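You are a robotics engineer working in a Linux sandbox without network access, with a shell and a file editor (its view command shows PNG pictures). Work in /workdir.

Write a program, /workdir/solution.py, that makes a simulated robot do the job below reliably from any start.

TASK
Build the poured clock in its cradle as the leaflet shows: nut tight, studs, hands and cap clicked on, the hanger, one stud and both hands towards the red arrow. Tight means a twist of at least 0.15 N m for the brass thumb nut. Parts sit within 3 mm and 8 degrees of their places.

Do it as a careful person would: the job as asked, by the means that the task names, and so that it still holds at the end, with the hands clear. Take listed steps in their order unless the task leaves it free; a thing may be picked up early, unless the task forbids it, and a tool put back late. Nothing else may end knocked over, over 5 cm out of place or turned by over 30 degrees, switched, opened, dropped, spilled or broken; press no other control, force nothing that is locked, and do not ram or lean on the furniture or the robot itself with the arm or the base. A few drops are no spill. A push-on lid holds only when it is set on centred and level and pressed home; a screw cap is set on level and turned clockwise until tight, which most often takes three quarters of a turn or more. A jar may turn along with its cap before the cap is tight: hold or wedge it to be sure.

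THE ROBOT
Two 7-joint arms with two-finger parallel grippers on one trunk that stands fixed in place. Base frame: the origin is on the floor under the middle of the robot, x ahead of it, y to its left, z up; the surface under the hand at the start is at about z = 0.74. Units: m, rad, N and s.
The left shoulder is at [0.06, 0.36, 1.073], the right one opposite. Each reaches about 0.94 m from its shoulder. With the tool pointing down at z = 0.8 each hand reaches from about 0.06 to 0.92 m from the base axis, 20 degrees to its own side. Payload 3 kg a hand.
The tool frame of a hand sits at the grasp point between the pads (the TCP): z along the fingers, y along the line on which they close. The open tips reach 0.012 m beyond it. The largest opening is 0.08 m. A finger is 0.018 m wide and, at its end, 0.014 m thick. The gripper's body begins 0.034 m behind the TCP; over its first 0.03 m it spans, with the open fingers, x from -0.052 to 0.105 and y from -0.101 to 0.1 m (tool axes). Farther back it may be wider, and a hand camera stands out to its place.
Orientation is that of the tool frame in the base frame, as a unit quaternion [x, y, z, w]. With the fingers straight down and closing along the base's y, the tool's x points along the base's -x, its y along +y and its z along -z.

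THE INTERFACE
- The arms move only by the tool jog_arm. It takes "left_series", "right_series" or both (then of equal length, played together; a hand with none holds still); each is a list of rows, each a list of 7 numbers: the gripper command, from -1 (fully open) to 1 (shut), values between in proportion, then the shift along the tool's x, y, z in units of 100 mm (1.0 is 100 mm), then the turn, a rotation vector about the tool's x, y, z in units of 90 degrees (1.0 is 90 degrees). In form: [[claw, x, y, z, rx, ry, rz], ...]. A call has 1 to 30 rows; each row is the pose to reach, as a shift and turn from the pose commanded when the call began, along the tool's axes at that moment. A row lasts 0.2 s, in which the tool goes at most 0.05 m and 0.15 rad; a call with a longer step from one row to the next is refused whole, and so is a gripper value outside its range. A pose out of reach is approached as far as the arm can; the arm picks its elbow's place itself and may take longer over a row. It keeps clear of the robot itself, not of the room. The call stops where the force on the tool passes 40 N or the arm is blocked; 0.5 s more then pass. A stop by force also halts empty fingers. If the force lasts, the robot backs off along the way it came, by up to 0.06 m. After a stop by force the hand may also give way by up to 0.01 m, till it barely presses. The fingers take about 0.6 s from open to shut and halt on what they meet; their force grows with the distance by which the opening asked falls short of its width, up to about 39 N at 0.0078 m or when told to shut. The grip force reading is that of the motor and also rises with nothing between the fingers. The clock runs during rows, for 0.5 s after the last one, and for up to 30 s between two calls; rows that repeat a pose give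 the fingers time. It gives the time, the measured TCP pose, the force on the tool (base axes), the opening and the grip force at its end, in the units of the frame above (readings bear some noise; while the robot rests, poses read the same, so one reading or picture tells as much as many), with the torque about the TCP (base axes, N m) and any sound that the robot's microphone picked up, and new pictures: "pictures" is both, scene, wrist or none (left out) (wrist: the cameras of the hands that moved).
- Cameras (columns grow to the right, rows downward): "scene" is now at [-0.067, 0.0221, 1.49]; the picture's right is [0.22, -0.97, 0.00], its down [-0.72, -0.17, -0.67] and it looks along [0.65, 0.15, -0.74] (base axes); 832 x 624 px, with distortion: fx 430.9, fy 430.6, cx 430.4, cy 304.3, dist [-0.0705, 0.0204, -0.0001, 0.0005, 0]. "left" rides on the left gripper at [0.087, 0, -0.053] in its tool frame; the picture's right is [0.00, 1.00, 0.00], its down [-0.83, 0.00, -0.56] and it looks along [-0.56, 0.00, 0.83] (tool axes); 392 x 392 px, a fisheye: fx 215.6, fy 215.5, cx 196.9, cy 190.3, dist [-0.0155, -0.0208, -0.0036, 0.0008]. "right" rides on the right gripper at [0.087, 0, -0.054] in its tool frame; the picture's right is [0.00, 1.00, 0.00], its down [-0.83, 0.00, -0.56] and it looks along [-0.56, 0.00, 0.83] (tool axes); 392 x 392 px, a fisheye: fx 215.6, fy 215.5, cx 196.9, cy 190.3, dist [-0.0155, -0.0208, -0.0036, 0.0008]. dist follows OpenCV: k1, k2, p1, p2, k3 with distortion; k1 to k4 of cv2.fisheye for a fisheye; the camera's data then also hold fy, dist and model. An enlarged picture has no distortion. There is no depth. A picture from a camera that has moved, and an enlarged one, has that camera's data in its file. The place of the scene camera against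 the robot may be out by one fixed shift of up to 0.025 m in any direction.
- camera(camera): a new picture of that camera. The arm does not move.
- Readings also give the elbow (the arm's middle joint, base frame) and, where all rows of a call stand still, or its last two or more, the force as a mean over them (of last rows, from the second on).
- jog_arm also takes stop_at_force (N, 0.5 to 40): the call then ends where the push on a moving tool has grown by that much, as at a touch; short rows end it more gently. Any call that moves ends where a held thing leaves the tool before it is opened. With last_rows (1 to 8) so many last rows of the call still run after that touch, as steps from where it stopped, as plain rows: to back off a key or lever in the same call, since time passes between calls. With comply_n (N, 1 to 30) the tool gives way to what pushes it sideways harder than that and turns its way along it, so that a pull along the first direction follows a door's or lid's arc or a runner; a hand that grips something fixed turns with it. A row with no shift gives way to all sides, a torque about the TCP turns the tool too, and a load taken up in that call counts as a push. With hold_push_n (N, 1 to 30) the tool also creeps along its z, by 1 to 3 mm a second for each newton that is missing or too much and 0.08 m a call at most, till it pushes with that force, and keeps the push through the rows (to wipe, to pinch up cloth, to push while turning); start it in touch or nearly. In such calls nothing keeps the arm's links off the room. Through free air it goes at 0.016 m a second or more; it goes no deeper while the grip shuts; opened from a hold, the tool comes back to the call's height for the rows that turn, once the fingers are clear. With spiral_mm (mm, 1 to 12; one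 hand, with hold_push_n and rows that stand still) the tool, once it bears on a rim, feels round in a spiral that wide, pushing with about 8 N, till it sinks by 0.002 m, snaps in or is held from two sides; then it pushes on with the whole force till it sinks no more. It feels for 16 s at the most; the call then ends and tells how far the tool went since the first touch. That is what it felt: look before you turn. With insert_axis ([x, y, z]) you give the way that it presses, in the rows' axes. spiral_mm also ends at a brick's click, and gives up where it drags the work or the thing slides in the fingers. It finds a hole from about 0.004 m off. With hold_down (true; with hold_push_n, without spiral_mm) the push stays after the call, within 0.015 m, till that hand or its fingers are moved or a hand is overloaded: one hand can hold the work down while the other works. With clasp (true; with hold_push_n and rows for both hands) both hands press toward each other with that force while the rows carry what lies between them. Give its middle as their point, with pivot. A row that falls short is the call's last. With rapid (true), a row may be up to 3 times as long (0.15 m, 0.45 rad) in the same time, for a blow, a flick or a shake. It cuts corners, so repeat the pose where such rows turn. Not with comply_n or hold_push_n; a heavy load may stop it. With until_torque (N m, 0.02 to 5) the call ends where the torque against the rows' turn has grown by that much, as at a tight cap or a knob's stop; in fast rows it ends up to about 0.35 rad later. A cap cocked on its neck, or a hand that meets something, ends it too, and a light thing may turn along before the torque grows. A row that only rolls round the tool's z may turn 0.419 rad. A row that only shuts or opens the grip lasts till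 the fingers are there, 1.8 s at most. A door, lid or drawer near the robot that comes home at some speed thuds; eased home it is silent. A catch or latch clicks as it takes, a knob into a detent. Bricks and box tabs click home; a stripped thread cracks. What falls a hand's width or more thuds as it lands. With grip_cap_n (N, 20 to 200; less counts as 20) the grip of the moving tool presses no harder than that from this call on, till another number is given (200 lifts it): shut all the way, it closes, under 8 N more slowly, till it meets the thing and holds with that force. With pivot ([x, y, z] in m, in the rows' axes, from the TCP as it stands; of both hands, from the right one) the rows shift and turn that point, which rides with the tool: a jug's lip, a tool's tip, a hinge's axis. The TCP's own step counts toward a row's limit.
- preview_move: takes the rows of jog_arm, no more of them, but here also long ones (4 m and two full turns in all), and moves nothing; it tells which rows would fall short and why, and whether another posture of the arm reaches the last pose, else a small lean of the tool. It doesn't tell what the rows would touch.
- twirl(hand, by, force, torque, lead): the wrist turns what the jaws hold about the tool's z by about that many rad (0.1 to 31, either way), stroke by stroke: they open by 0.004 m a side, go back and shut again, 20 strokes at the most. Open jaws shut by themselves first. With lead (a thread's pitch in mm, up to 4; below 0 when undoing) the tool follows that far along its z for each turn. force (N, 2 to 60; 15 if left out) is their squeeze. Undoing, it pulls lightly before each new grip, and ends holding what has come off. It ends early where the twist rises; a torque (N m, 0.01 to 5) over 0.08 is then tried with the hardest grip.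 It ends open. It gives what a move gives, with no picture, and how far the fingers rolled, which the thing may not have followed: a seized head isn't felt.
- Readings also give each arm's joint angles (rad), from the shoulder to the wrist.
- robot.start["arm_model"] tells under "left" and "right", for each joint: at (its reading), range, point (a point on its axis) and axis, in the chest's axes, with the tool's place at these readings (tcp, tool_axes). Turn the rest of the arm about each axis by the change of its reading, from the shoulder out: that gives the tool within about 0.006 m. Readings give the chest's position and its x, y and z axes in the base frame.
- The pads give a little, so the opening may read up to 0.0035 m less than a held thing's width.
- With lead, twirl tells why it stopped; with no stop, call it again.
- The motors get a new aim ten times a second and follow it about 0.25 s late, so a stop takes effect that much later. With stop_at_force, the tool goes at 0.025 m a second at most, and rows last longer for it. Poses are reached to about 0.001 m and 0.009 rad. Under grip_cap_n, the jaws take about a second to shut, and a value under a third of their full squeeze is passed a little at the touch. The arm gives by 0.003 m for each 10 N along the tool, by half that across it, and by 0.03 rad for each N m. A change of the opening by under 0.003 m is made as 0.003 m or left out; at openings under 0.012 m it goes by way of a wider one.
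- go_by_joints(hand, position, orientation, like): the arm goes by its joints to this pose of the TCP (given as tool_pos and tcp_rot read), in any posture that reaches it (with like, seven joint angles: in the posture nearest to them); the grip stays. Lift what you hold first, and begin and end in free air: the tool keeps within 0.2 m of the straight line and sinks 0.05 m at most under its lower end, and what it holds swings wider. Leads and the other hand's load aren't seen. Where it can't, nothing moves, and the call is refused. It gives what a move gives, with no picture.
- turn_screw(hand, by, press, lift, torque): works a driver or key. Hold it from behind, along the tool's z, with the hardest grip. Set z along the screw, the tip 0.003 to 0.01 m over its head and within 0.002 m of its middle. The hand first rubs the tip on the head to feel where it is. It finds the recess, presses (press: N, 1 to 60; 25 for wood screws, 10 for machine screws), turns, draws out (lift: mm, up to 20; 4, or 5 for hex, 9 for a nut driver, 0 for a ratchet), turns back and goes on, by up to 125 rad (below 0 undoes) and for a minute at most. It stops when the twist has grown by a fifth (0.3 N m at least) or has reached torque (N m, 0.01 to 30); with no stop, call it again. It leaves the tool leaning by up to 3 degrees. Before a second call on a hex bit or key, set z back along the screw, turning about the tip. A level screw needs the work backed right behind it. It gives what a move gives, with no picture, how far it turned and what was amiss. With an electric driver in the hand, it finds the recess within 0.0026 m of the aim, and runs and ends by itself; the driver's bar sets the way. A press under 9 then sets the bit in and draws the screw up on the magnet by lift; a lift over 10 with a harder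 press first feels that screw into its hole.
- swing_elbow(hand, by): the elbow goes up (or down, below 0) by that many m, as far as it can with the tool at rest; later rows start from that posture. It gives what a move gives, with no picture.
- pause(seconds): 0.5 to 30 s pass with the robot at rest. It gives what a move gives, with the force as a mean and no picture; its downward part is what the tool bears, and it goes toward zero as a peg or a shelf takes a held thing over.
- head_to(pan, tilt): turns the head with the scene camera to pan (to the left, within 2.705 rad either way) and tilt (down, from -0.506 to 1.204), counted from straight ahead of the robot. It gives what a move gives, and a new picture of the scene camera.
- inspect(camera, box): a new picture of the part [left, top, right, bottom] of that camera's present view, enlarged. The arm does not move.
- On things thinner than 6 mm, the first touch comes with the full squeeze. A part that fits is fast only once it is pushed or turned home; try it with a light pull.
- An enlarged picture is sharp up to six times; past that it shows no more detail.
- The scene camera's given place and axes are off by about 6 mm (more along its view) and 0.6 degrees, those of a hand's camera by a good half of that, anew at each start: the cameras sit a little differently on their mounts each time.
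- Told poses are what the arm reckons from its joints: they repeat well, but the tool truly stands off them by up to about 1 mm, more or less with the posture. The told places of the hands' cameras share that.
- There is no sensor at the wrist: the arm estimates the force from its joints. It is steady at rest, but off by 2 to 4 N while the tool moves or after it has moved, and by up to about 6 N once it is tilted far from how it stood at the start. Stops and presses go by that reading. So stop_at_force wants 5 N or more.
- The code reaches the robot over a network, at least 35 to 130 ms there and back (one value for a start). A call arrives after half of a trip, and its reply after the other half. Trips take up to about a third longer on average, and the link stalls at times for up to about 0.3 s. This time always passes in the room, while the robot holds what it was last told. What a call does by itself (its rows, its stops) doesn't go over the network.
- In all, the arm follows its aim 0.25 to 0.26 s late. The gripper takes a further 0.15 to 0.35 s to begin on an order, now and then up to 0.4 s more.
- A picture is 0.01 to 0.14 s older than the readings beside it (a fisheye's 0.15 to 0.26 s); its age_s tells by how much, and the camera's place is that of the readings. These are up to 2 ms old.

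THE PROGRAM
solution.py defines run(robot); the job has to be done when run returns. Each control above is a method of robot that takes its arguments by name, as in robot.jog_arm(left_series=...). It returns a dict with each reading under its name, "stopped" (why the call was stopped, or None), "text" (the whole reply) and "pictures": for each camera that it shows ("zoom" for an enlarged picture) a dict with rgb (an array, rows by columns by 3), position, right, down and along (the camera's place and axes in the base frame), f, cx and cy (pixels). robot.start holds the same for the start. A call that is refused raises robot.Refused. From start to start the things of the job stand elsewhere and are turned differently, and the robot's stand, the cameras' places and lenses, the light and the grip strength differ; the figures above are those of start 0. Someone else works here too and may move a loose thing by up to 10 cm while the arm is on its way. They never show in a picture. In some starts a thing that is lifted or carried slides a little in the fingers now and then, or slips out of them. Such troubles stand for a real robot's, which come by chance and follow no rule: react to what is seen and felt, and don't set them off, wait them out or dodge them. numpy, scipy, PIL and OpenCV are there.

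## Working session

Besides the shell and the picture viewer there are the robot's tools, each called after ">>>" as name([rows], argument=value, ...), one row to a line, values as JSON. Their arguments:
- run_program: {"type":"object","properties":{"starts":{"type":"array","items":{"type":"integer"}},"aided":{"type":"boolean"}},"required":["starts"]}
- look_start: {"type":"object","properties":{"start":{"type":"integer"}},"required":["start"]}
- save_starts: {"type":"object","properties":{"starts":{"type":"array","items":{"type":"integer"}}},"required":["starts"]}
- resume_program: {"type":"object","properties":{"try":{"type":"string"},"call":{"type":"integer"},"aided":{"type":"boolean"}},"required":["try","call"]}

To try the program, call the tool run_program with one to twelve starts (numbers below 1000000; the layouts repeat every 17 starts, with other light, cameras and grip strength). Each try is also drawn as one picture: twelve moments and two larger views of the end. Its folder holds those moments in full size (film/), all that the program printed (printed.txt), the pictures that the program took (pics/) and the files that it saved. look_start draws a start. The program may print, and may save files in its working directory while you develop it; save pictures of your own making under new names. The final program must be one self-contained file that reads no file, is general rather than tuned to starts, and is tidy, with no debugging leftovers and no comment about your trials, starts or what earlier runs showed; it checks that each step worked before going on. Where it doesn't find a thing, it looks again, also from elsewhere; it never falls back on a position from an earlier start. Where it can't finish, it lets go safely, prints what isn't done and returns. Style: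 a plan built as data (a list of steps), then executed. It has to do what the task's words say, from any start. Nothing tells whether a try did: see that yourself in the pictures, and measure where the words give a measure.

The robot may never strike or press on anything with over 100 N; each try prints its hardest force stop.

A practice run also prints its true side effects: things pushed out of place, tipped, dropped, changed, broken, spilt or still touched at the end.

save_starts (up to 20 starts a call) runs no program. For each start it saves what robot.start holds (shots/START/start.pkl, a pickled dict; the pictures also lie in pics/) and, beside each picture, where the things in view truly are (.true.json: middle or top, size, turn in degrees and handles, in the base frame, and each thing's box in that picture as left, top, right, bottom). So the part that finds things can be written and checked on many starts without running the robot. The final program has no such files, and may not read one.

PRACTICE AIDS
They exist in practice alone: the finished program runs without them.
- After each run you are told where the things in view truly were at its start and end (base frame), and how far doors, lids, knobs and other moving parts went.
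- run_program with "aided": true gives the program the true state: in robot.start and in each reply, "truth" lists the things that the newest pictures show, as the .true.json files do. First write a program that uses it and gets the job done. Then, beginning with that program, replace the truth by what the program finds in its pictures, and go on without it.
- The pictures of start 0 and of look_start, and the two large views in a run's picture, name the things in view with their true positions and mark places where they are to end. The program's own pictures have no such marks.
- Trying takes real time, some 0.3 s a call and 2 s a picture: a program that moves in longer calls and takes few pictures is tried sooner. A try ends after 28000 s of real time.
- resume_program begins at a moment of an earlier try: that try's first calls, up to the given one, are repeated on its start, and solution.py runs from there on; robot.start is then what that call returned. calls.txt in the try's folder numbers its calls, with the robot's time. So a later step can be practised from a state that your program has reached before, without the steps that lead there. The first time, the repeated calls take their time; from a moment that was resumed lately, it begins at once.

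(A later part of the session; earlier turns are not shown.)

```bash
cd /workdir; cat src/g_job.py
```

```text
# ---------------------------------------------------------------- the job

POST_TOP, FACE_TOP, PIN_TIP = 46 * MM, 52 * MM, 77 * MM
ALL_LEANS = np.arange(-180, 180, 5) * DEG
RIM_HEADINGS = (np.array(sorted(range(-50, 51, 5), key=abs)) - 70) * DEG  # of the left fingers at the face's rim
LAYINGS = [(18, 25, 25), (21, 27, 13)]  # the face's slope, its height (mm), and how far askew of the posts it may be
WORKING_REACH = 0.77  # from a shoulder to the shaft, for turning the nut with the tool upright
CREEP = 0.6 * DEG  # the face turns about this far clockwise while the studs are pressed in
ATTEMPTS = 10

Step = namedtuple("Step", "text action seats")


class Seat:
    """A part's place in the clock, from sizes in mm above the table.

    Until it is fastened the part rests proud of it. It comes down by the lead from where it first meets the shaft
    or the hole, and stays higher by the miss if it is not in line. The camera aims by the landmark.
    """

    def __init__(self, kind, height, proud, lead, miss, landmark, radius=0.0, hour=0):
        self.kind, self.part = kind, PARTS[kind]
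        self.pose = flat((0, 0, 0), -hour * 30 * DEG) @ Pose([radius * MM, 0, height * MM])
        self.proud, self.lead, self.miss = MM * np.array([proud, lead, miss])
        self.landmark = placed(landmark, Pose(-height * MM * UP))


def near_misses(twists=(0,)):
    """Small shifts and turns with which to feel for a hole, the likeliest first."""
    grid = sorted(product(range(-4, 5), range(-2, 3), twists), key=lambda miss: norm(np.multiply(miss, (1, 1.4, 1.3))))
    return [flat((1.1 * MM * x, 1.1 * MM * y, 0), 0.7 * DEG * twist) for x, y, twist in grid[:31 * len(twists)]]


def nearly(part, rests):
    """Poses from which a part that is let go drops into one of these."""
    return [pose @ Pose(part.middle, turn(y=tip * DEG) @ turn(z=half)) @ Pose(-part.middle) + 2 * MM * UP
            for pose, tip, half in product(rests, (0, 15, -15), (0, np.pi))]


def on_edge(part, rests, tilt):
    """Poses in which a flat part stands on an edge, tilted by this angle from one of these."""
    tilts = [Pose(part.middle, turn(y=tilt)) @ side @ Pose(-part.middle) for side in spun(Pose(), part.sides)]
    return [pose @ Pose(-tilted(part.bulk)[:, 2].min() * UP) @ tilted
            for pose, tilted in product(rests, tilts)]


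def rim_grasp(arm, contact, heading, slope, opening):
    """A tool whose fingers point along the heading and down the slope, the lower pad's rear edge at the contact."""
    side = np.sign(arm.shoulder[1])
    rot = turn(z=heading + side * 90 * DEG) @ turn(x=side * (slope - 90 * DEG)) @ DOWN
    return Pose(contact + rot @ [0, -side * opening / 2, 6 * MM], rot)


def lever_path(arm, underside, heading):
    """Tool poses and openings that slide under the rim of the face, lever it up, and then lift it pinched."""
    ahead, pivot = level(heading), underside + 55 * MM * level(heading)

    def at(lift, slope, opening):
        return rim_grasp(arm, pivot + 0.13 * (np.sin(lift) * UP - np.cos(lift) * ahead), heading, slope, opening)

    under = [(at(0, 39 * DEG, WIDEST) + (-3 * MM * UP - back * ahead), WIDEST) for back in np.linspace(0.04, 0, 11)]
    lever = [(at(8 * DEG * share, (39 + 2 * share) * DEG, opening), opening)
             for share, opening in np.linspace((0, WIDEST), (1, 0.021), 13)]
    pinched = [(at(lift, slope, (6 * MM + 18 * MM * np.sin(slope - lift)) / np.cos(slope - lift)), 0.0)
               for lift, slope in np.linspace((8, 41), (23, 23), 13)[1:] * DEG]
    return under, lever, pinched


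def pinch(arm):
    """How the face sits in a tool that has levered it up."""
    return Pose([0, 0, 69 * MM], turn(x=np.sign(arm.shoulder[1]) * 90 * DEG)) @ Pose(-PARTS["face"].middle)


def laying_path(arm, start, underside):
    """Tool poses and openings that let the face down from the pinch onto its support, and draw back."""
    heading, first_slope = bearing(start.rot[:, 2]), np.arcsin(-start.rot[2, 2])
    first = start([0, np.sign(arm.shoulder[1]) * 3 * MM, -6 * MM])
    last = np.r_[first[:2], underside - 4 * MM] - 4 * MM * level(heading)
    path = []
    for share in np.linspace(0, 1, 21)[1:]:
        opening, slope = min(WIDEST, 0.008 + 0.094 * share), first_slope + 20 * DEG * max(0, share - 0.4) / 0.6
        tool = rim_grasp(arm, first + (last - first) * share, heading, slope, opening)
        path.append((tool + max(0, start(BODY)[:, 2].min() - tool(BODY)[:, 2].min()) * UP, opening))
    return path + [(path[-1][0] + -back * level(heading), WIDEST) for back in np.linspace(0, 0.04, 9)[1:]]


class Observer:
    """What is known of the bench and the clock, and the ways of finding it out."""

    def __init__(self, robot):
        self.rig = Rig(robot)
        self.arms = self.rig.arms
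        self.head = self.clock = self.stand = None  # the stand is where the face was taken from
        self.perches = {}  # where each clock hand was first measured
        self.terrain = Terrain(np.full(BENCH.shape[:2], TABLE + PIN_TIP))
        self.skew = 0.0  # the turn of the face against the arrow
        self.fitted, self.tried = [], []  # the seats that are done, and where parts were sought in vain
        self.attempt = 0

    def get_ready(self):
        for arm in self.arms:
            arm.park(self.terrain, WIDEST)
            arm.calibrate()
        self.head = Head(self.rig)
        self.survey_bench()

    def park(self, keep=None):
        for arm in self.arms:
            if arm is not keep and not arm.is_parked:
                arm.park(self.terrain)

    def has(self, kind):
        return any(seat.kind == kind for seat in self.fitted)

    def target(self, seat):
        return self.clock @ flat((0, 0, 0), self.skew if seat.kind == "stud" else 0) @ seat.pose

    # ------------------------------------------------------------ from afar

    def survey_bench(self):
        """Looks over the bench with the arms out of the way, and measures the cradle anew if it has moved."""
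        for _ in range(4):
            self.park()
            self.head.refresh()
            self.map_bench()
            kind = "face" if self.has("face") else "cradle"
            seen = self.head.survey.things[kind][:1]
            if self.clock and seen and self.is_where_it_was(kind, seen[0]):
                return
            self.measure_clock(kind, seen)
        raise Trouble("the cradle does not stay in one place")

    def is_where_it_was(self, kind, seen):
        middle, known = PARTS[kind].middle, self.clock + (POST_TOP * UP if kind == "face" else 0)
        turned = kind == "cradle" and abs(wrap(seen.yaw - known.yaw)) > 5 * DEG
        return off_ray(self.head.camera.at, seen(middle), known(middle)) < 5 * MM and not turned

    def measure_clock(self, kind, seen):
        """Measures the cradle, which is found by the face once that covers it."""
        rough = (seen or self.search_bench(kind))[0]
        if kind == "cradle":
            self.clock = None
            found = self.measure(kind, rough, 20)
        else:
            shape, rough = BASE + placed(PARTS["face"].shape, Pose(POST_TOP * UP)), flat([*rough.at[:2], TABLE])
            views = self.examine(rough(drum(150, 18)), 20)
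            found = likeliest(views, shape, [guess(pose, (10, 10, 2), (0.1, 0.1, 5)) for pose in spun(rough)])
            if found.support < 0.6:
                raise Trouble("the cradle is not to be made out")
        self.clock = flat(found.pose.at, found.pose.yaw)
        if seen:
            self.head.learn(kind, seen[0], self.clock + (POST_TOP * UP if kind == "face" else 0))

    def loose(self, survey, kind):
        """The things of a kind that a survey shows apart from the clock: strays on the face first, then the nearest."""
        if sum(seat.kind == kind for seat in self.fitted) == (len(STUD_HOLES) if kind == "stud" else 1):
            return []
        things = survey.things[kind] + (survey.things["nut"] if kind == "stud" and self.has("nut") else [])
        taken = [self.clock(PARTS["cradle"].middle)] if self.clock and kind == "cap" else []
        if kind in ("stud", "nut"):
            taken = [self.target(seat)([0, 0, 30 * MM if seat.kind == "movement" else 4 * MM]) for seat in self.fitted]
        things = [pose for pose in things
                  if all(off_ray(survey.eye, pose(PARTS[kind].middle), point) > 16 * MM for point in taken)]
        return sorted(things, key=lambda pose: (pose.at[2] < TABLE + POST_TOP, norm(pose.at[:2])))

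    def map_bench(self, without=None):
        """Makes the terrain from the survey and the clock, leaving out the thing that is about to be taken."""
        survey, solids = self.head.survey, []
        for kind, part in PARTS.items():
            things = self.loose(survey, kind)
            if kind == "cradle" and self.clock:
                things, solids = [self.clock], [self.clock(solid) for solid in (DECK if self.has("face") else NEST)]
            if without and without[0] == kind:
                things = [pose for pose in things if off_ray(survey.eye, pose.at, without[1].at) > part.size + 4 * MM]
            things += [self.target(seat) for seat in self.fitted if seat.kind == kind]
            solids += [pose(solid) for pose in things for _, solid in part.shape]
        solids += [self.stand(drum(52, 0))] if self.stand else []
        solids += [perch(solid) for perch in self.perches.values() for solid in PERCH if perch not in (without or ())]
        self.terrain = Terrain(survey.ground, solids)

    # ------------------------------------------------------------ from close by

    def stations(self, arm, point, height):
        """Two poses from which the hand's camera has a point in view, from other sides at each attempt."""
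        azimuth = bearing(point - arm.shoulder)
        heading = azimuth + (0, 50, -50)[self.attempt % 3] * DEG
        poses = []
        for offset in np.array([(0.06, -0.03, height + 0.03), (0, 0.03, height)]):
            for back, rise in sorted(product(np.arange(0, 0.3, 0.01), (0, 0.02, 0.04, 0.07)), key=sum):
                place = flat(point, heading)(offset) + rise * UP + back * (0.15 * UP - level(azimuth))
                lean = np.clip(4 * (back - offset[0]), 0, 20 * DEG)
                pose = Pose(place, turn(*level(azimuth - 90 * DEG) * lean) @ attitude(heading))
                if arm.stretch(pose) < FULL_STRETCH - 0.01 and arm.clear(pose, self.terrain):
                    break
            poses.append(pose)
        return poses

    def nearest_arm(self, point):
        return min((arm for arm in self.arms if not arm.load), key=lambda arm: norm(point - arm.shoulder))

    def examine(self, points, margin, arm=None):
        """Two views of these points by a hand's camera."""
        middle = (points.min(0) + points.max(0)) / 2
        arm = arm or self.nearest_arm(middle)
        self.park(keep=arm)
        views = []
        for pose in self.stations(arm, middle, 0.04 + 0.35 * np.ptp(points, axis=0).max()):
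            arm.travel(pose, self.terrain, WIDEST)
            views.append(arm.look(points, margin))
        return views

    def measure(self, kind, rough, doubt, arm=None):
        views = self.examine(rough(points_of(PARTS[kind].shape)), 2.2 * doubt + 4, arm)
        found = identify(kind, views, rough, doubt)
        studs = [self.target(seat).at for seat in self.fitted if seat.kind == "stud"]
        if found.support < 0.6 or any(norm(found.pose(PARTS[kind].middle) - stud) < 8 * MM for stud in studs):
            raise Trouble(f"the {kind} is not where it was seen")
        if kind.endswith("hand"):
            if not hub_shadows(views, found.pose):  # they are to be seen from the side of the tip
                views = self.examine(found.pose(block([0, 120], [0], [0])), 10, arm)
            if max(hub_shadows(views, found.pose), default=1) < 0.025:
                return found._replace(pose=found.pose @ PARTS[kind].overturn)
        return found

    def search_bench(self, kind):
        """Looks for a kind of thing with the hands' cameras, from places all over the bench."""
        for distance, side in product((0.55, 0.72), (-0.2, 0.2, -0.45, 0.45)):
            spot = np.array([distance, side, TABLE])
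            arm = self.nearest_arm(spot)
            self.park(keep=arm)
            above = Pose(spot + 0.2 * UP, attitude(bearing(spot - arm.shoulder)))
            arm.travel(arm.drawn_in(above), self.terrain, WIDEST)
            things = self.loose(Survey([arm.look(spot[None], 250)]), kind)
            if things:
                return things
        raise Trouble(f"no {kind} is to be found")

    def failures_at(self, pose):
        return sum(norm(pose.at - spot) < 15 * MM for spot in self.tried)

    def forget(self, pose):
        self.tried = [spot for spot in self.tried if norm(pose.at - spot) > 25 * MM]

    def find(self, kind):
        """Measures a loose thing of this kind and takes it off the terrain."""
        self.survey_bench()
        seen = self.loose(self.head.survey, kind)
        rough = min(seen or self.search_bench(kind), key=self.failures_at)
        doubt = 10 if self.failures_at(rough) else 7
        self.tried.append(rough.at)
        found = self.measure(kind, rough, doubt)
        if seen:
            self.head.learn(kind, rough, found.pose)
        if kind.endswith("hand") and norm(found.pose.at - self.perches.get(kind, found.pose).at) < 6 * MM:
            self.perches[kind] = found.pose
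        self.map_bench(without=(kind, found.pose))
        return found

    def sight(self, arm, hover, shape, estimate, opening=None):
        """Locates a thing under a tool pose, first with the hand turned aside, and ends in that pose.

        A camera tells best what is to its left and right, so the thing's height is left open in each view.
        For a view that fails, there is one from another side.
        """
        pivot, way = Pose(estimate.pose.at), (-1) ** self.attempt * DEG
        turned = [pivot @ flat(12 * MM * UP, yaw * way) @ pivot.inverse @ hover for yaw in (80, -80, 55, -55, 30, -30)]
        crowding = crowding_costs(self.terrain, turned, finger_points(0, opening or arm.reading("grip_width")))
        aside = (pose for pose, cost in zip(turned, crowding) if cost + arm.strain(pose) < 3 and arm.reaches(pose))
        from_above = hover.rot[2, 0] > np.sin(40 * DEG)
        stations = [*islice(aside, 0 if from_above else 1), hover]
        wanted = len(stations)
        for pose in chain(stations, islice(aside, 2)):
            arm.travel(pose, self.terrain, opening)
            seen = self.spot(arm, shape, widened(estimate, (0.1, 0.1, 0.8)))
            estimate, wanted = seen or estimate, wanted - bool(seen)
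            if not wanted:
                if pose is not hover:
                    arm.travel(hover, self.terrain, opening)
                return estimate.pose
        return None

    def spot(self, arm, shape, estimate):
        """Improves an estimate, and that of the held part, from where the hand is. None if the view does not tell."""
< truncated lines 286-620 >
            tool = release @ Pose(-pinch(arm)(PARTS["face"].middle))
            if (abs(wrap(heading - support.yaw, 90 * DEG)) < askew * DEG
                    and self.is_passable(arm, laying_path(arm, tool, support.at[2]))):
                return release
        raise Trouble("there is no way to lay the face down")

    def hold_face(self, arm, release):
        """Brings the face to this release pose. The head's camera errs by some mm, so small slides are discounted."""
        part = PARTS["face"]
        arm.travel(release @ Pose(-arm.hold(part.middle)), self.terrain)
        self.check_load(arm)
        held, doubt = arm.pose @ arm.hold, np.kron(np.eye(2), arm.pose.rot)
        first = Estimate(held, doubt @ guess(None, (4, 0.3, 4), (2, 0.5, 2)).cov @ doubt.T, 0)
        seen = observe(self.head.look(held(drum(110, 0))), part.shape, first)
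        if seen.support < 0.4:
            raise Trouble("the face has shifted in the fingers")
        hold = arm.pose.inverse @ seen.pose
        arm.hold = hold + np.clip((arm.hold.at - hold.at) * [1, 0, 0.4], -4 * MM, 4 * MM)
        arm.move(release @ Pose(-arm.hold(part.middle)), step=0.01)

    def lay_face(self, arm, release, support):
        """Lowers the face to the release pose, feeling for the shaft, and lets it down from there."""
        for miss in near_misses():
            goal = release @ Pose(-arm.hold(PARTS["face"].middle)) + 2 * miss.at
            arm.move(goal + 17 * MM * UP, step=0.01)
            if arm.lower(goal, slow=17 * MM) < 1.5 * MM:
                break
            arm.rise(5 * MM)
        else:
            raise Trouble("the face does not go over the shaft")
        arm.load = None
        arm.follow(*zip(*laying_path(arm, goal, support.at[2])), touching=True)
        arm.move(arm.aim + (0.08 * UP - 0.02 * level(bearing(goal.rot[:, 2]))), step=0.02)

    # ------------------------------------------------------------ getting out of trouble

    def set_aside(self, arm):
        """Puts down what a hand holds, in the rest that is easiest, or else askew so that it drops flat."""
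        if arm.load == "face":
            release = self.release_over(arm, self.stand)
            with suppress(Trouble):
                self.hold_face(arm, release + 0.02 * UP)
            self.lay_face(arm, release, self.stand)
            return
        upright, lying = self.stopovers(PARTS[arm.load])
        tools = [goal @ arm.hold.inverse for goal in upright + lying * PARTS[arm.load].rolls]
        tools += [goal @ Pose(TIP * UP, DOWN @ turn(x=30 * DEG)) for goal in upright]
        tool = min(tools, key=lambda tool: posture_cost(arm, tool))
        arm.travel(tool + 0.05 * UP, self.terrain)
        arm.lower(tool + -MM * UP, slow=0.05)
        self.let_go(arm)

    def recover(self, for_good=False):
        """Takes the hands out of the way. A held part gets a second chance and is then put down."""
        for arm in self.arms:
            if arm.load and arm.reading("grip_width") > MM:
                arm.rise(0.03)
                self.setbacks += 1
                if for_good or self.setbacks > 1 or arm.load == "face" or not arm.grips(arm.load):
                    self.set_aside(arm)
            elif arm.load or not arm.is_parked:
                self.let_go(arm)
        self.park()


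class Job(Handler):
    """The actions that the plan is made of. Each checks its result and raises Trouble if that is wrong."""

    def carry_out(self, step):
        """Tells whether a step could be done, in several attempts if need be."""
        self.begun, self.jammed, self.rig.snapped = None, False, False
        for attempt in range(ATTEMPTS):
            self.attempt = attempt
            try:
                if attempt:
                    self.recover()
                step.action(self, *(seat for seat in step.seats if seat not in self.fitted))
            except TROUBLES as trouble:
                print(f"{step.text}: {trouble}")
            else:
                self.fitted += [self.begun] if self.begun else []
                return True
        return False

    def finish(self):
        """Leaves both hands empty and clear of the bench."""
        for _ in range(3):
            with suppress(*TROUBLES):
                self.recover(for_good=True)
                return

    # ------------------------------------------------------------ movement and face

    def fit_movement(self, seat):
        """Sets the movement into the nest. Its shaft is the middle of the clock from then on."""
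        arm, target = self.seat_part(seat)
        self.clock += target.at - self.target(seat).at
        if arm.load:
            self.let_go(arm)
        found = self.measure(seat.kind, self.target(seat), 3, arm)
        if not self.is_seated(seat, found.pose, self.target(seat)) or found.pose.tilt > 2.5 * DEG:
            raise Trouble("the movement is not down in the nest with its hanger to the arrow")
        self.clock += found.pose.at - self.target(seat).at

    def draw_cradle_in(self):
        """Pulls the cradle a little nearer by one of its posts, if it has been put too far off."""
        for _ in range(3):
            self.survey_bench()
            arm = self.nearest_arm(self.clock.at)
            excess = norm((self.clock.at - arm.shoulder)[:2]) - WORKING_REACH
            if excess < 0.01:
                return
            post = min((self.clock(solid.mean(0)) for _, solid in POSTS), key=lambda post: norm(post - arm.shoulder))
            heading = bearing(self.clock.at - post)
            tool = Pose(post + 7 * MM * UP, attitude(heading))
            arm.travel(tool + 0.03 * UP, self.terrain, 0.035)
            if arm.lower(tool, slow=0.03) > 2 * MM:
                raise Trouble("something is in the way at the post")
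            arm.grip(0, touching=True)
            arm.move(tool + -min(1.2 * excess, 0.045) * level(heading), step=3 * MM, touching=True, stop_at_force=20)
            self.let_go(arm)
        raise Trouble("the cradle does not come within reach")

    def fit_face(self, seat):
        """Carries the face from its stand onto the posts, turned as it comes."""
        if not self.begun:
            self.draw_cradle_in()
            face = self.find("face").pose
            arm, self.stand = self.nearest_arm(face.at), flat(face.at)
            self.map_bench(without=("face", face))
            release = self.release_over(arm, self.target(seat))
            self.lift_face(arm, self.stand)
            self.hold_face(arm, release + 0.02 * UP)
            self.check_cradle(arm)
            self.lay_face(arm, release, self.target(seat))
            self.begun = seat
        self.map_bench()
        found = self.measure("face", self.target(seat), 3)
        shift = (found.pose.at - self.clock.at) * [1, 1, 0]  # little can be real, as long as the face lies flat
        if norm(shift) > 10 * MM or found.pose.tilt > 2 * DEG or found.pose.at[2] > self.target(seat).at[2] + 4 * MM:
            raise Trouble("the face does not lie flat round the shaft")
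        self.clock += shift / 2

    def align_face(self, arm):
        """Turns the loose face with both fingertips until a stud hole is towards the arrow."""
        for tolerance in np.linspace(0.8, 2.3, 6) * DEG:
            face = self.read_skew(arm)
            if abs(self.skew - CREEP) < tolerance:
                return
            swing = -1.05 * (self.skew - CREEP)
            touch = Pose(face.at + (6 * MM + TIP) * UP, attitude(bearing(face.at - arm.shoulder) - swing / 2))
            arm.travel(touch + 0.025 * UP, self.terrain, 0.07)
            arm.lower(touch + -3 * MM * UP, slow=7 * MM)
            start = arm.pose + -1.5 * MM * UP
            arm.follow([start] + arm.line(start, Pose(start.at, turn(z=swing) @ start.rot), 8 * MM), touching=True)
            arm.rise(0.03)
        raise Trouble("the face does not turn")

    # ------------------------------------------------------------ the nut

    def screw(self, arm, torques, way=1):
        """Gives the nut a turn, clockwise or back, for each of the torques. Returns what stopped it, if anything.

        A stop counts when the next turn, if there is one, ends at once too.
        """
        if arm.load:
            middle, arm.load = arm.pose(arm.hold.at), None
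            arm.grip(PARTS["nut"].width + GAP, touching=True)
        else:
            middle = self.locate_nut(arm).pose.at
            tool = Pose(middle + (TIP + 0.025) * UP, attitude(bearing(middle - arm.shoulder)))
            arm.travel(tool, self.terrain, PARTS["nut"].width + GAP)
        stops = 0
        for torque in torques:
            place = Pose([*middle[:2], self.clock.at[2] + FACE_TOP + TIP + 3.3 * MM], attitude(arm.aim.yaw + np.pi))
            if arm.lower(place) > 2 * MM:
                raise Trouble("something is in the way at the nut")
            grip = {"force": 60, "torque": torque} if torque else {"force": 20 if way > 0 else 60}
            reply = self.rig.call("twirl", hand=arm.side, by=way * 6.3, lead=way * 0.75, **grip)
            arm.take_measured()
            arm.opening = arm.reading("grip_width")
            stops = stops + 1 if reply["stopped"] and (not stops or reply["fingers rolled"] < 1) else 0
            if stops == 2:
                break
        self.let_go(arm)
        return reply["stopped"] if stops == min(2, len(torques)) else ""

    def fit_nut(self, seat):
        """Runs the nut most of the way down, sets the face straight, and tightens the nut."""
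        arm, _ = self.seat_part(seat)
        if arm.load:
            self.screw(arm, [None] * 4)
        else:
            self.screw(arm, [None], way=-1)
        self.align_face(arm)
        if "twist" not in self.screw(arm, [0.25] * 7 + [0.2] * 3):
            self.jammed = "come off" in self.screw(arm, [None], way=-1)
            raise Trouble("the nut does not take the thread this way up" if self.jammed else "the nut is not tight")
        if self.locate_nut(arm).pose.at[2] > self.target(seat).at[2] + 2 * MM:
            raise Trouble("the nut is not down on the face")
        self.read_skew(arm)
        if abs(self.skew - CREEP) > (2 + 0.4 * self.attempt) * DEG:
            raise Trouble("the face has turned away from the arrow")

    # ------------------------------------------------------------ studs, hands and cap

    def pressing_poses(self, seat, target):
        """Tool poses that put a fingertip on a part, and the opening for them.

        The clock would tip under a push on a stud alone, so the other finger bears on the face beyond the shaft.
        """
        top = target.at + (seat.proud + seat.part.height) * UP
        if seat.kind != "stud":
            return [tips_on(*choice) for choice in product(spun(Pose(top)), TIP_LEANS)], 0.01 * (seat.kind != "cap")
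        frame = flat(top, target.yaw) @ Pose(rot=turn(y=-3 * DEG))
        return [tips_on(frame @ Pose(rot=turn(z=side * 90 * DEG)), lean, -side * 47 * MM)
                for side, lean in product((1, -1), TIP_LEANS)], WIDEST

    def press(self, arm, touch, stride):
        """Pushes down from a touch, harder with each stride, until the part snaps or the arm's limit is reached.

        The wrist gives under the load. It is turned back each time, or the push would shift to one finger.
        """
        rest_force = arm.force
        if not arm.load and arm.lower(touch + -3 * MM * UP, slow=7 * MM) > 6 * MM:
            raise Trouble("the part stands too high")
        push = arm.aim
        while not self.rig.snapped and push.at[2] > touch.at[2] - 0.045:
            shift = np.r_[0.12 * MM * (arm.force - rest_force)[:2], -stride]
            push = Pose(push.at + shift, touch.rot @ arm.pose.rot.T @ push.rot)
            if arm.move(push, touching=True)["stopped"]:
                break
        arm.move(Pose(arm.pose.at - 1.5 * MM * UP, touch.rot), touching=True)  # eases off, without a pull

    def click_on(self, *seats):
        """Puts a part into one of the seats and presses it until it is heard to snap in.

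        A clock hand is first pressed while it is still held, since it may turn a little under a fingertip.
        """
        arm, target = self.seat_part(*seats)
        if arm.load:
            if self.begun.part.sides:
                self.press(arm, arm.aim, 2.5 * MM)
            self.let_go(arm)
        poses, opening = self.pressing_poses(self.begun, target)
        arm, touch = best_pose(self.arms, self.terrain, poses, finger_points(opening, opening) - [0, 0, 0.01])
        if not touch:
            raise Trouble(f"no finger gets onto the {self.begun.kind}")
        self.park(keep=arm)
        strides = [2.5 * MM, 6 * MM, 10 * MM]
        while True:
            arm.travel(touch + 0.03 * UP, self.terrain, max(opening, 0.03))
            seen = self.glance(arm, self.begun, target)
            if self.rig.snapped:
                return
            if not strides:
                self.jammed = True
                raise Trouble(f"the {self.begun.kind} does not click")
            arm.grip(opening)
            self.press(arm, touch + (seen.at - target.at) * [1, 1, 0], strides.pop(0))
            arm.rise(0.03)


def shaft_above(height):
    return [(cue, drum(radius, max(low, height), high)) for cue, radius, low, high
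            in (("brass", 3.95, 52, 60.7), (None, 2.6, 61, 67.5), ("brass", 1.4, 67.5, 76.8)) if high > height]


NUT_TOP = [("brass", drum(11.1, 61))]
YELLOW_ON = placed(PARTS["yellow hand"].shape, Pose(63.2 * MM * UP))
WHITE_ON = placed(PARTS["white hand"].shape, Pose(69 * MM * UP))
STUD_HOLES = [Seat("stud", 52, 1.3, 4.2, 4.2, [("hole", drum(2.5, 52))], HOLE_CIRCLE, hour) for hour in (12, 3, 6, 9)]

PLAN = [
    Step("look over the bench", Job.get_ready, []),
    Step("movement into the nest, hanger to the arrow", Job.fit_movement, [Seat("movement", 30, 0, 9, 6, POSTS)]),
    Step("face over the shaft", Job.fit_face, [Seat("face", 46, 0, 34, 0, [])]),
    Step("nut tight, a stud hole to the arrow", Job.fit_nut, [Seat("nut", 52, 5.2, 20, 4, shaft_above(52))]),
    *(Step(f"{nth} stud clicked in", Job.click_on, STUD_HOLES) for nth in ("first", "second", "third", "fourth")),
    Step("yellow hand clicked on, to the arrow", Job.click_on,
         [Seat("yellow hand", 63.2, 1.5, 12.5, 3.4, NUT_TOP + shaft_above(61))]),
    Step("white hand clicked on, to the arrow", Job.click_on,
         [Seat("white hand", 69, 1.5, 6.5, 6, NUT_TOP + YELLOW_ON + shaft_above(67.2))]),
    Step("cap clicked on", Job.click_on, [Seat("cap", 73, 1.5, 3.5, 3, WHITE_ON + shaft_above(73))]),
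]


def run(robot):
    """Carries out the plan, as far as that can be done."""
    job = Job(robot)
    for index, step in enumerate(PLAN):
        if not job.carry_out(step):
            print("Not done: " + "; ".join(step.text for step in PLAN[index:]))
            break
    else:
        print("The clock is built.")
    job.finish()
```

```bash
cd /workdir; sed -n 284,590p src/g_job.py
```

```text
    def spot(self, arm, shape, estimate):
        """Improves an estimate, and that of the held part, from where the hand is. None if the view does not tell."""
        held = placed(PARTS[arm.load].shape, arm.pose @ arm.hold) if arm.load else []
        view = arm.look(points_of(held + placed(shape, estimate.pose)), 8)
        if arm.load:
            self.check_load(arm)
            if view.is_dazzled(PARTS[arm.load].shape, arm.pose @ arm.hold) or not self.see_load(arm, view):
                return None
            view.blank([arm.pose(solid) for solid in arm.carried()])
        seen = observe(view, shape, estimate)
        is_clear = seen.support > (0.52 if arm.load else 0.45) and not view.is_dazzled(shape, estimate.pose)
        return seen if is_clear else None

    def check_load(self, arm):
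        if not arm.grips(arm.load):
            raise Trouble(f"the {arm.load} is not properly between the fingers")

    def see_load(self, arm, view):
        """Sees how the held part sits between the fingers, and tells whether that could be made out."""
        part = PARTS[arm.load]
        view.camera, camera = arm.lens, view.camera
        sight_line = arm.hold.inverse(arm.lens.at) - part.middle
        end_on = abs(sight_line[2]) > 0.9 * norm(sight_line)  # then the outline does not tell the tilt
        turns = np.array([0.3, 0.1 if end_on else 2.5, 2 if part.sides == 2 else 0.3])
        seen = observe(view, part.shape, guess(arm.hold, (0.1, 0.3, 1), turns))
        if seen.support < 0.6:
            slid = observe(view, part.shape, guess(arm.hold, (2, 0.3, 3), turns * [1, 3, 3]))
            seen = slid if slid.support > max(0.55, seen.support + 0.15) else seen
        view.camera, arm.hold = camera, seen.pose if seen.support > 0.35 else arm.hold
        return seen.support > 0.35

    # ------------------------------------------------------------ at the clock

    def check_cradle(self, arm):
        view = self.head.look(self.clock(points_of(BASE)))
        view.blank([arm.pose(solid) for solid in arm.carried() + [BODY]])
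        seen = observe(view, BASE, guess(self.clock, (3, 3, 0.1), (0.1, 0.1, 1)))
        if seen.support < 0.3 or norm(seen.pose.at - self.clock.at) > 5 * MM:
            raise Trouble("the cradle has moved")

    def read_skew(self, arm):
        """Measures the face on the cradle and how its stud holes stand to the arrow. Returns its pose."""
        face = self.clock + POST_TOP * UP
        views = self.examine(face(points_of(PARTS["face"].shape)), 8, arm)
        found = likeliest(views, PARTS["face"].shape, [guess(face, 2, 0.1)])
        if found.support < 0.6:
            raise Trouble("the face is not where it was")
        self.clock = flat(found.pose.at - POST_TOP * UP, self.clock.yaw)
        self.skew = wrap(hole_bearing(views, found.pose) - self.clock.yaw, 90 * DEG)
        return found.pose

    def locate_nut(self, arm=None):
        """Measures the nut on the shaft, by its top: its side mirrors the face."""
        shape = NUT_TOP + shaft_above(66)
        first = guess(self.clock + 2 * MM * UP, (2, 2, 2), 0.05)
        found = likeliest(self.examine(first.pose(points_of(shape)), 12, arm), shape, [first])
        if found.support < 0.5:
            raise Trouble("the nut is not on the shaft")
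        return found._replace(pose=found.pose + FACE_TOP * UP)

    def look_into(self, seat, arm=None):
        """Measures the part that is in a seat or close to it."""
        with suppress(Trouble):
            if seat.kind == "nut":
                return self.locate_nut(arm)
        return self.measure(seat.kind, self.target(seat) + seat.proud * UP, 7, arm)

    def is_seated(self, seat, pose, target):
        offset, askew = target.inverse @ pose, (8 if self.rig.snapped else 4) * DEG
        return (norm(offset.at[:2]) < 4.5 * MM and -4 * MM < offset.at[2] < seat.proud + 2 * MM
                and offset.tilt < 10 * DEG and (not seat.part.sides or abs(offset.yaw) < askew))

    def glance(self, arm, seat, target):
        """Checks that a part is in its seat, from where the hand is if that will do, and returns its pose."""
        part = seat.part
        shape = [(None, solid) for _, solid in seat.landmark if solid[:, 2].max() > part.height + 2 * MM]
        turns = (3, 3, 5) if part.sides else (0.5, 0.5, 0.1)
        seen = self.spot(arm, part.shape + shape, guess(target + seat.proud / 2 * UP, (1.5, 1.5, 1), turns))
        if not seen or not self.is_seated(seat, seen.pose, target):
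            station = arm.aim
            seen = self.look_into(seat, arm)
            if not self.is_seated(seat, seen.pose, target):
                raise Trouble(f"the {seat.kind} is not in its place")
            arm.travel(station, self.terrain)
        return seen.pose


class Handler(Observer):
    """The ways of taking parts, of putting them into their seats, and of getting rid of them again."""

    def __init__(self, robot):
        super().__init__(robot)
        self.begun = None  # the seat whose part is on its way in
        self.jammed = False  # whether that part has to come out again
        self.setbacks = 0  # how often the held part has failed to go in

    # ------------------------------------------------------------ taking

    def free_spot(self):
        """A bare place on the table that both arms reach."""
        candidates = sorted(block(range(400, 520, 10), range(-200, 201, 20), [TABLE / MM]),
                            key=lambda spot: norm(spot[:2] - [0.46, 0]))
        for margin, spot in product((100, 60, 35), candidates):
            if self.terrain.clearance(spot[None], margin) > -MM:
                return spot
        raise Trouble("there is no free place on the table")

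    def stopovers(self, part):
        """The poses in which a part may be put down on the way: upright ones, and ones on its side."""
        spot = self.free_spot()
        upright = spun(Pose(spot - points_of(part.shape)[:, 2].min() * UP))
        lying = [pose @ Pose(rot=turn(y=90 * DEG) @ turn(z=half)) @ Pose(-part.middle)
                 for pose in spun(Pose(spot + part.width / 2 * UP)) for half in (0, np.pi)]
        return upright, lying

    def detours(self, part, start, goals):
        """Sets of poses on the table that take a part nearer to the goals, the most useful first."""
        upright, lying = self.stopovers(part)
        if start.tilt < 60 * DEG:
            yield upright
        if not part.rolls:
            yield nearly(part, upright)
            yield from (on_edge(part, upright, tilt * DEG) for tilt in (35, 55, 90, 125) if tilt * DEG < start.tilt)
            return
        onward = plan_route(self.arms, self.terrain, part, lying, goals, ALL_LEANS)
        if onward:
            yield nearly(part, [onward.pick @ onward.hold])
        yield [pose @ Pose(rot=start.rot) @ Pose(-part.middle) for pose in spun(Pose(upright[0](part.middle)))]

    def rests(self, seat):
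        return alike(seat.part, self.target(seat) + seat.proud * UP)

    def grounded(self, part, pose):
        """The pose set right against the terrain, if it is only a little off: clear of walls and on the ground."""
        points = points_of(part.shape)
        body = pose(points[points[:, 2] >= 0])
        shifts = block(range(-6, 7), range(-6, 7), [0])
        gaps = self.terrain.clearance(body + shifts[:, None], 0)
        shift, gap = min(zip(shifts, gaps), key=lambda choice: norm(choice[0]) - 2 * min(0, choice[1]))
        return pose + (shift - (gap if gap < 2 * MM else 0) * UP) if gap > -3 * MM else pose

    def take(self, seats, found):
        """Takes a part so that it can go into one of the seats, by way of the table if need be. Returns the arm."""
        kind, part = seats[0].kind, seats[0].part
        for _ in range(4):
            found = found or self.find(kind)
            start = self.grounded(part, found.pose)

            def first_route(choices, leans=ALL_LEANS):
                starts = alike(part, start)
                routes = (plan_route(self.arms, self.terrain, part, starts, goals, leans) for goals in choices)
                return next(filter(None, routes), None)

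            if kind == "nut" and self.jammed:  # on edge, the side that faces the robot is next taken for its top
                facing = [pose for pose in self.stopovers(part)[1] if pose.rot[0, 2] > 0.8]
                direct, route = None, first_route([nearly(part, facing)])
            else:
                direct = first_route(map(self.rests, seats), [0.0] if kind == "nut" else ALL_LEANS)
                route = direct or first_route(self.detours(part, start, sum(map(self.rests, seats), [])))
            if not route or self.failures_at(start) > 2:
                self.shift_clear(kind, found, start)
            else:
                self.pick(kind, found, start, route)
                if direct:
                    return route.arm
                self.put_down(route.arm, route.place @ route.hold)
            found = None
        raise Trouble(f"the {kind} does not come within reach of its place")

    def shift_clear(self, kind, found, start):
        """Pinches an awkwardly lying part wherever the fingers fit and lays it down in the open, or else drags it."""
        body = start(drum(2.5, 38, 47) if kind == "movement" else points_of(PARTS[kind].shape))
        choice = plan_pinch(self.arms, self.terrain, body, max(0, self.failures_at(start) - 1))
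        if not choice or kind.endswith("hand") and self.attempt % 3 == 2:
            self.drag(kind, found, start, body)
            return
        arm, tool, opening = choice
        self.close_on(arm, kind, found, start, tool + -0.7 * MM * UP, opening)
        if arm.reading("grip_width") < 0.4 * MM:
            raise Trouble(f"the fingers have missed the {kind}")
        arm.load, arm.hold = kind, tool.inverse @ start
        self.lift(arm, start)
        self.set_aside(arm)

    def drag(self, kind, found, start, body):
        """Draws a part away from what hems it in, under the fingertips."""
        arm, tool, shift = plan_drag(self.arms, self.terrain, body)
        tool = self.close_on(arm, kind, found, start, tool + 2 * MM * UP, 0.0)
        arm.lower(tool + -6 * MM * UP)
        arm.move(arm.pose + -1.5 * MM * UP, touching=True)
        arm.move(arm.aim + shift, step=1.5 * MM, touching=True, stop_at_force=15)
        arm.rise(0.03)

    def close_on(self, arm, kind, found, start, tool, opening):
        """Shuts the fingers on a part in a tool pose that is set right from close by. Returns that pose."""
        self.park(keep=arm)
        seen = self.sight(arm, tool + 0.025 * UP, PARTS[kind].shape, widened(found, 1.5), min(WIDEST, opening + GAP))
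        if not seen:
            raise Trouble(f"the {kind} has moved")
        tool += seen.at - start.at
        arm.grip(opening)
        if arm.lower(tool) > 2 * MM:
            raise Trouble(f"something is in the way at the {kind}")
        arm.grip(0, touching=True)
        return tool

    def pick(self, kind, found, start, route):
        """Lifts a part with the grasp of a route."""
        arm = route.arm
        tool = self.close_on(arm, kind, found, start, route.pick, PARTS[kind].width + GAP)
        if not arm.grips(kind):
            raise Trouble(f"the fingers do not close on the {kind}")
        place = arm.pose.inverse(tool(route.hold.at))
        arm.load, arm.hold = kind, Pose(place * [1, 0, 1], route.hold.rot)
        self.setbacks, self.jammed, self.begun = 0, False, None
        self.lift(arm, start)
        self.check_load(arm)

    def lift(self, arm, start):
        """Takes up the part between the fingers. If it reaches under the rim of the face, it is drawn out first."""
        self.forget(start)
        for face in [self.clock + POST_TOP * UP] if self.has("face") else self.loose(self.head.survey, "face"):
            away = min((start(PARTS[arm.load].bulk) - face.at) * [1, 1, 0], key=norm)
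            if norm(away) < 0.1 and start.at[2] < face.at[2] - 10 * MM:
                arm.rise(10 * MM)
                arm.move(arm.aim + (0.11 / norm(away) - 1) * away, step=4 * MM, touching=True, stop_at_force=8)
        arm.rise(0.03)

    # ------------------------------------------------------------ placing

    def let_go(self, arm):
        arm.move(arm.aim, min(WIDEST, arm.reading("grip_width") + GAP), rest=3, touching=True)
        arm.load, across = None, arm.aim.rot[:, 1]
        along_pads = UP - across[2] * across
        arm.rise(0.03, along_pads / norm(along_pads))

    def put_down(self, arm, goal):
        """Sets the held part on the table. A clock hand on its tip is folded over, turning between the pads."""
        part = PARTS[arm.load]
        arm.travel(goal @ arm.hold.inverse + 0.015 * UP, self.terrain)
        self.check_load(arm)
        if not self.see_load(arm, arm.look(arm.pose(np.vstack(arm.carried())), 8)):
            raise Trouble(f"the {arm.load} has shifted in the fingers")
        arm.lower(goal @ arm.hold.inverse)
        if part.sides == 2 and goal.rot[2, 0] < -0.9:
            swings = [[1, 0, 0] - 0.97 * turn(y=-angle * DEG)[:, 0] for angle in range(0, 46, 3)]
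            arm.follow([arm.aim + part.size * goal.rot @ swing for swing in swings], touching=True)
        self.let_go(arm)

    def insert(self, arm, seats):
        """Puts the held part into the first of the seats that it gets to. Returns its final pose there.

        A doubtful depth is taken for good once the part has stayed clearly higher beside it, or gone no deeper
        all round.
        """
        fingers = finger_points(seats[0].part.width, seats[0].part.width + GAP)
        for seat in seats:
            tools = [rest @ arm.hold.inverse + 2 * MM * UP for rest in self.rests(seat)]
            _, tool = best_pose([arm], self.terrain, tools, fingers)
            if tool:
                break
        else:
            raise Trouble(f"the {arm.load} cannot be put in as it is held")
        self.begun = seat
        frame, goal = self.target(seat), tool @ arm.hold + -2 * MM * UP
        hover = tool + ((seat.lead + 4 * MM) * UP - 22 * MM * tool.rot[:, 2] * [1, 1, 0])
        mark = self.sight(arm, hover, seat.landmark, guess(frame, (2.5, 2.5, 0.5), (0.1, 0.1, 1.5)))
        if not mark:
            raise Trouble(f"the {seat.kind} and its place are not seen where they were")
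        mark = flat([*mark.at[:2], frame.at[2]], mark.yaw if seat.kind == "movement" else frame.yaw)
        tool = mark @ frame.inverse @ goal @ arm.hold.inverse
        misses, ledge = near_misses((0, 1, -1) if seat.kind == "movement" else (0,)), 0.0
        for miss, too_high in [*product(misses[:9], [seat.miss / 6]), *product(misses, [seat.miss / 2])]:
            aimed = Pose(tool.at + turn(z=bearing(tool.rot[:, 1]) - 90 * DEG) @ miss.at, miss.rot @ tool.rot)
            arm.move(aimed + (seat.lead + 2 * MM) * UP, step=4 * MM, stop_at_force=8)
            height = arm.lower(aimed + -1.5 * MM * UP, slow=seat.lead + 3.5 * MM) - 1.5 * MM
            if height < max(too_high, ledge - 0.7 * seat.miss):
                return mark
            if height > seat.lead + 3.5 * MM:
                raise Trouble(f"something is in the way at the place of the {seat.kind}")
            if height < seat.miss + 2.5 * MM:
                ledge = max(ledge, height)
            arm.rise(4 * MM)
            self.check_load(arm)
        raise Trouble(f"the {seat.kind} does not go into its place")

    def seat_part(self, *seats):
        """Sees to it that a part rests in a seat, the farthest one if it can. Returns the arm and the final pose."""
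        seats = sorted(seats, key=lambda seat: -self.target(seat).at[0])
        arm, found = next((arm for arm in self.arms if arm.load), None), None
        if arm or self.begun:
            self.survey_bench()
        if self.begun and not arm:
            target = self.target(self.begun)
            with suppress(Trouble):
                found = self.look_into(self.begun)
            if self.rig.snapped or found and self.is_seated(self.begun, found.pose, target) and not self.jammed:
                place = found.pose.at if found else target.at
                return self.nearest_arm(place), Pose([*place[:2], target.at[2]], target.rot)
            if found:
                self.map_bench(without=(self.begun.kind, found.pose))
        arm = arm or self.take(seats, found)
        return arm, self.insert(arm, seats)

    # ------------------------------------------------------------ carrying the face

    def is_passable(self, arm, path):
```

```bash
cd /workdir; cat dev/pm; cat dev/mk; ls runs/098_start327; ls runs/098_start327/pics | grep png | tr '\n' ' '
```

```text
#!/usr/bin/env python3
# pm RUN cols size call1 call2 ...   montage of the zoom pics taken at these calls
import sys,cv2,numpy as np,glob
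run,cols,size=sys.argv[1],int(sys.argv[2]),int(sys.argv[3]); ims=[]
calls=[int(l.split()[0]) for l in open(f'/workdir/runs/{run}/calls.txt') if 'inspect' in l]
fs=sorted(glob.glob(f'/workdir/runs/{run}/pics/*_zoom.png'),key=lambda f:int(f.split('/')[-1].split('_')[0]))
print(len(calls),len(fs))
for n in sys.argv[4:]:
    f=fs[calls.index(int(n))]
    im=cv2.imread(f); k=size/max(im.shape[:2]); im=cv2.resize(im,None,fx=k,fy=k,interpolation=cv2.INTER_CUBIC)
    c=np.zeros((size,size,3),np.uint8); c[:im.shape[0],:im.shape[1]]=im[:size,:size]; cv2.putText(c,str(n),(3,18),0,0.6,(255,0,255),2); ims.append(c)
while len(ims)%cols: ims.append(ims[0]*0)
cv2.imwrite('/tmp/m.png',np.vstack([np.hstack(ims[i:i+cols]) for i in range(0,len(ims),cols)]))
#!/bin/bash
# mk [final] | mk LAST ATTEMPTS [RUN FIRST]
cd /workdir
if [ "$1" = final ]; then cat src/[a-z]_*.py > solution.py; exit; fi
{ cat src/[a-z]_*.py dev/hook.py; echo "LAST=${1:-99}; ATTEMPTS=${2:-ATTEMPTS}; RESUME='$3'; FIRST=${4:-0}; SAVE=${SAVE:-1}"; [ -n "$EXTRA" ] && cat $EXTRA; } > solution.py
python3 -m py_compile solution.py && rm -rf __pycache__
[ -n "$3" ] && grep "=== step $4 " runs/$3/log.txt
exit 0
calls.txt
film
film.png
pics
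printed.txt
solution.py
000_left.png 000_right.png 000_scene.png 003_zoom.png 006_zoom.png 007_scene.png 008_zoom.png 009_zoom.png 013_zoom.png 015_zoom.png 019_zoom.png 020_zoom.png 021_zoom.png 022_zoom.png 025_zoom.png 027_zoom.png 031_zoom.png 034_zoom.png 043_zoom.png 045_zoom.png 054_zoom.png 057_zoom.png 061_zoom.png 062_zoom.png 063_zoom.png 064_zoom.png 067_zoom.png 069_zoom.png 072_zoom.png 081_zoom.png 083_zoom.png 090_zoom.png 093_zoom.png 097_zoom.png 098_zoom.png 102_zoom.png 104_zoom.png 112_zoom.png 114_zoom.png 127_zoom.png 128_zoom.png 133_zoom.png 135_zoom.png 137_zoom.png 139_zoom.png 146_zoom.png 149_zoom.png 156_zoom.png 159_zoom.png 179_zoom.png 181_zoom.png 191_zoom.png 193_zoom.png 195_zoom.png 197_zoom.png 233_zoom.png 235_zoom.png 249_zoom.png 250_zoom.png 253_zoom.png 255_zoom.png 258_zoom.png 260_zoom.png 272_zoom.png 273_zoom.png 276_zoom.png 278_zoom.png 280_zoom.png 285_zoom.png 286_zoom.png 288_zoom.png 290_zoom.png 293_zoom.png 298_zoom.png 299_zoom.png 301_zoom.png 303_zoom.png 305_zoom.png 310_zoom.png 311_zoom.png 313_zoom.png 316_zoom.png 318_zoom.png 323_zoom.png 324_zoom.png 326_zoom.png 328_zoom.png 330_zoom.png 335_zoom.png 336_zoom.png 338_zoom.png 343_zoom.png 346_zoom.png 348_zoom.png 353_zoom.png 354_zoom.png 356_zoom.png 358_zoom.png 360_zoom.png 
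```

```bash
cd /workdir; grep -n inspect runs/098_start327/calls.txt | awk '{print $1}' | cut -d: -f2 | tr '\n' ' '; sed -n 75,122p runs/098_start327/calls.txt | tr '\n' ';'
```

```text
2 4 6 7 10 12 15 16 17 18 20 22 25 27 34 36 43 45 48 49 50 51 53 55 57 64 66 72 74 77 78 81 83 89 91 102 103 107 109 111 113 119 121 128 130 146 148 157 159 161 163 191 193 206 207 210 212 215 217 228 229 232 234 236 241 242 244 246 248 253 254 256 258 260 265 266 268 270 272 277 278 280 282 284 289 290 292 296 299 301 306 307 309 311 313 75 160.8 s jog_arm;76 162.6 s jog_arm;77 162.7 s inspect;78 162.8 s inspect;79 170.3 s jog_arm;80 171.3 s jog_arm;81 171.4 s inspect;82 173.9 s jog_arm;83 174.1 s inspect;84 182.1 s jog_arm;85 183.6 s jog_arm;86 184.4 s jog_arm;87 191.0 s jog_arm;88 195.3 s jog_arm;89 195.4 s inspect;90 199.5 s jog_arm;91 199.6 s inspect;92 200.8 s jog_arm;93 201.7 s jog_arm;94 203.7 s jog_arm;95 204.9 s jog_arm;96 206.3 s jog_arm;97 210.2 s jog_arm;98 211.8 s jog_arm;99 213.2 s jog_arm;100 219.7 s jog_arm;101 221.7 s jog_arm;102 221.8 s inspect;103 221.9 s inspect;104 223.6 s jog_arm;105 231.2 s jog_arm;106 233.3 s jog_arm;107 233.4 s inspect;108 235.6 s jog_arm;109 235.7 s inspect;110 237.9 s jog_arm;111 237.9 s inspect;112 240.1 s jog_arm;113 240.2 s inspect;114 247.5 s jog_arm;115 249.2 s jog_arm;116 250.0 s jog_arm;117 257.0 s jog_arm;118 259.6 s jog_arm;119 259.6 s inspect;120 263.9 s jog_arm;121 263.9 s inspect;122 265.1 s jog_arm;
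```

```bash
cd /workdir; dev/pm 098_start327 5 330 81 83 89 91 107 109 111 113 119 121 128 130 146 148 161 163 191 193 210 212
```

```text
95 95
```

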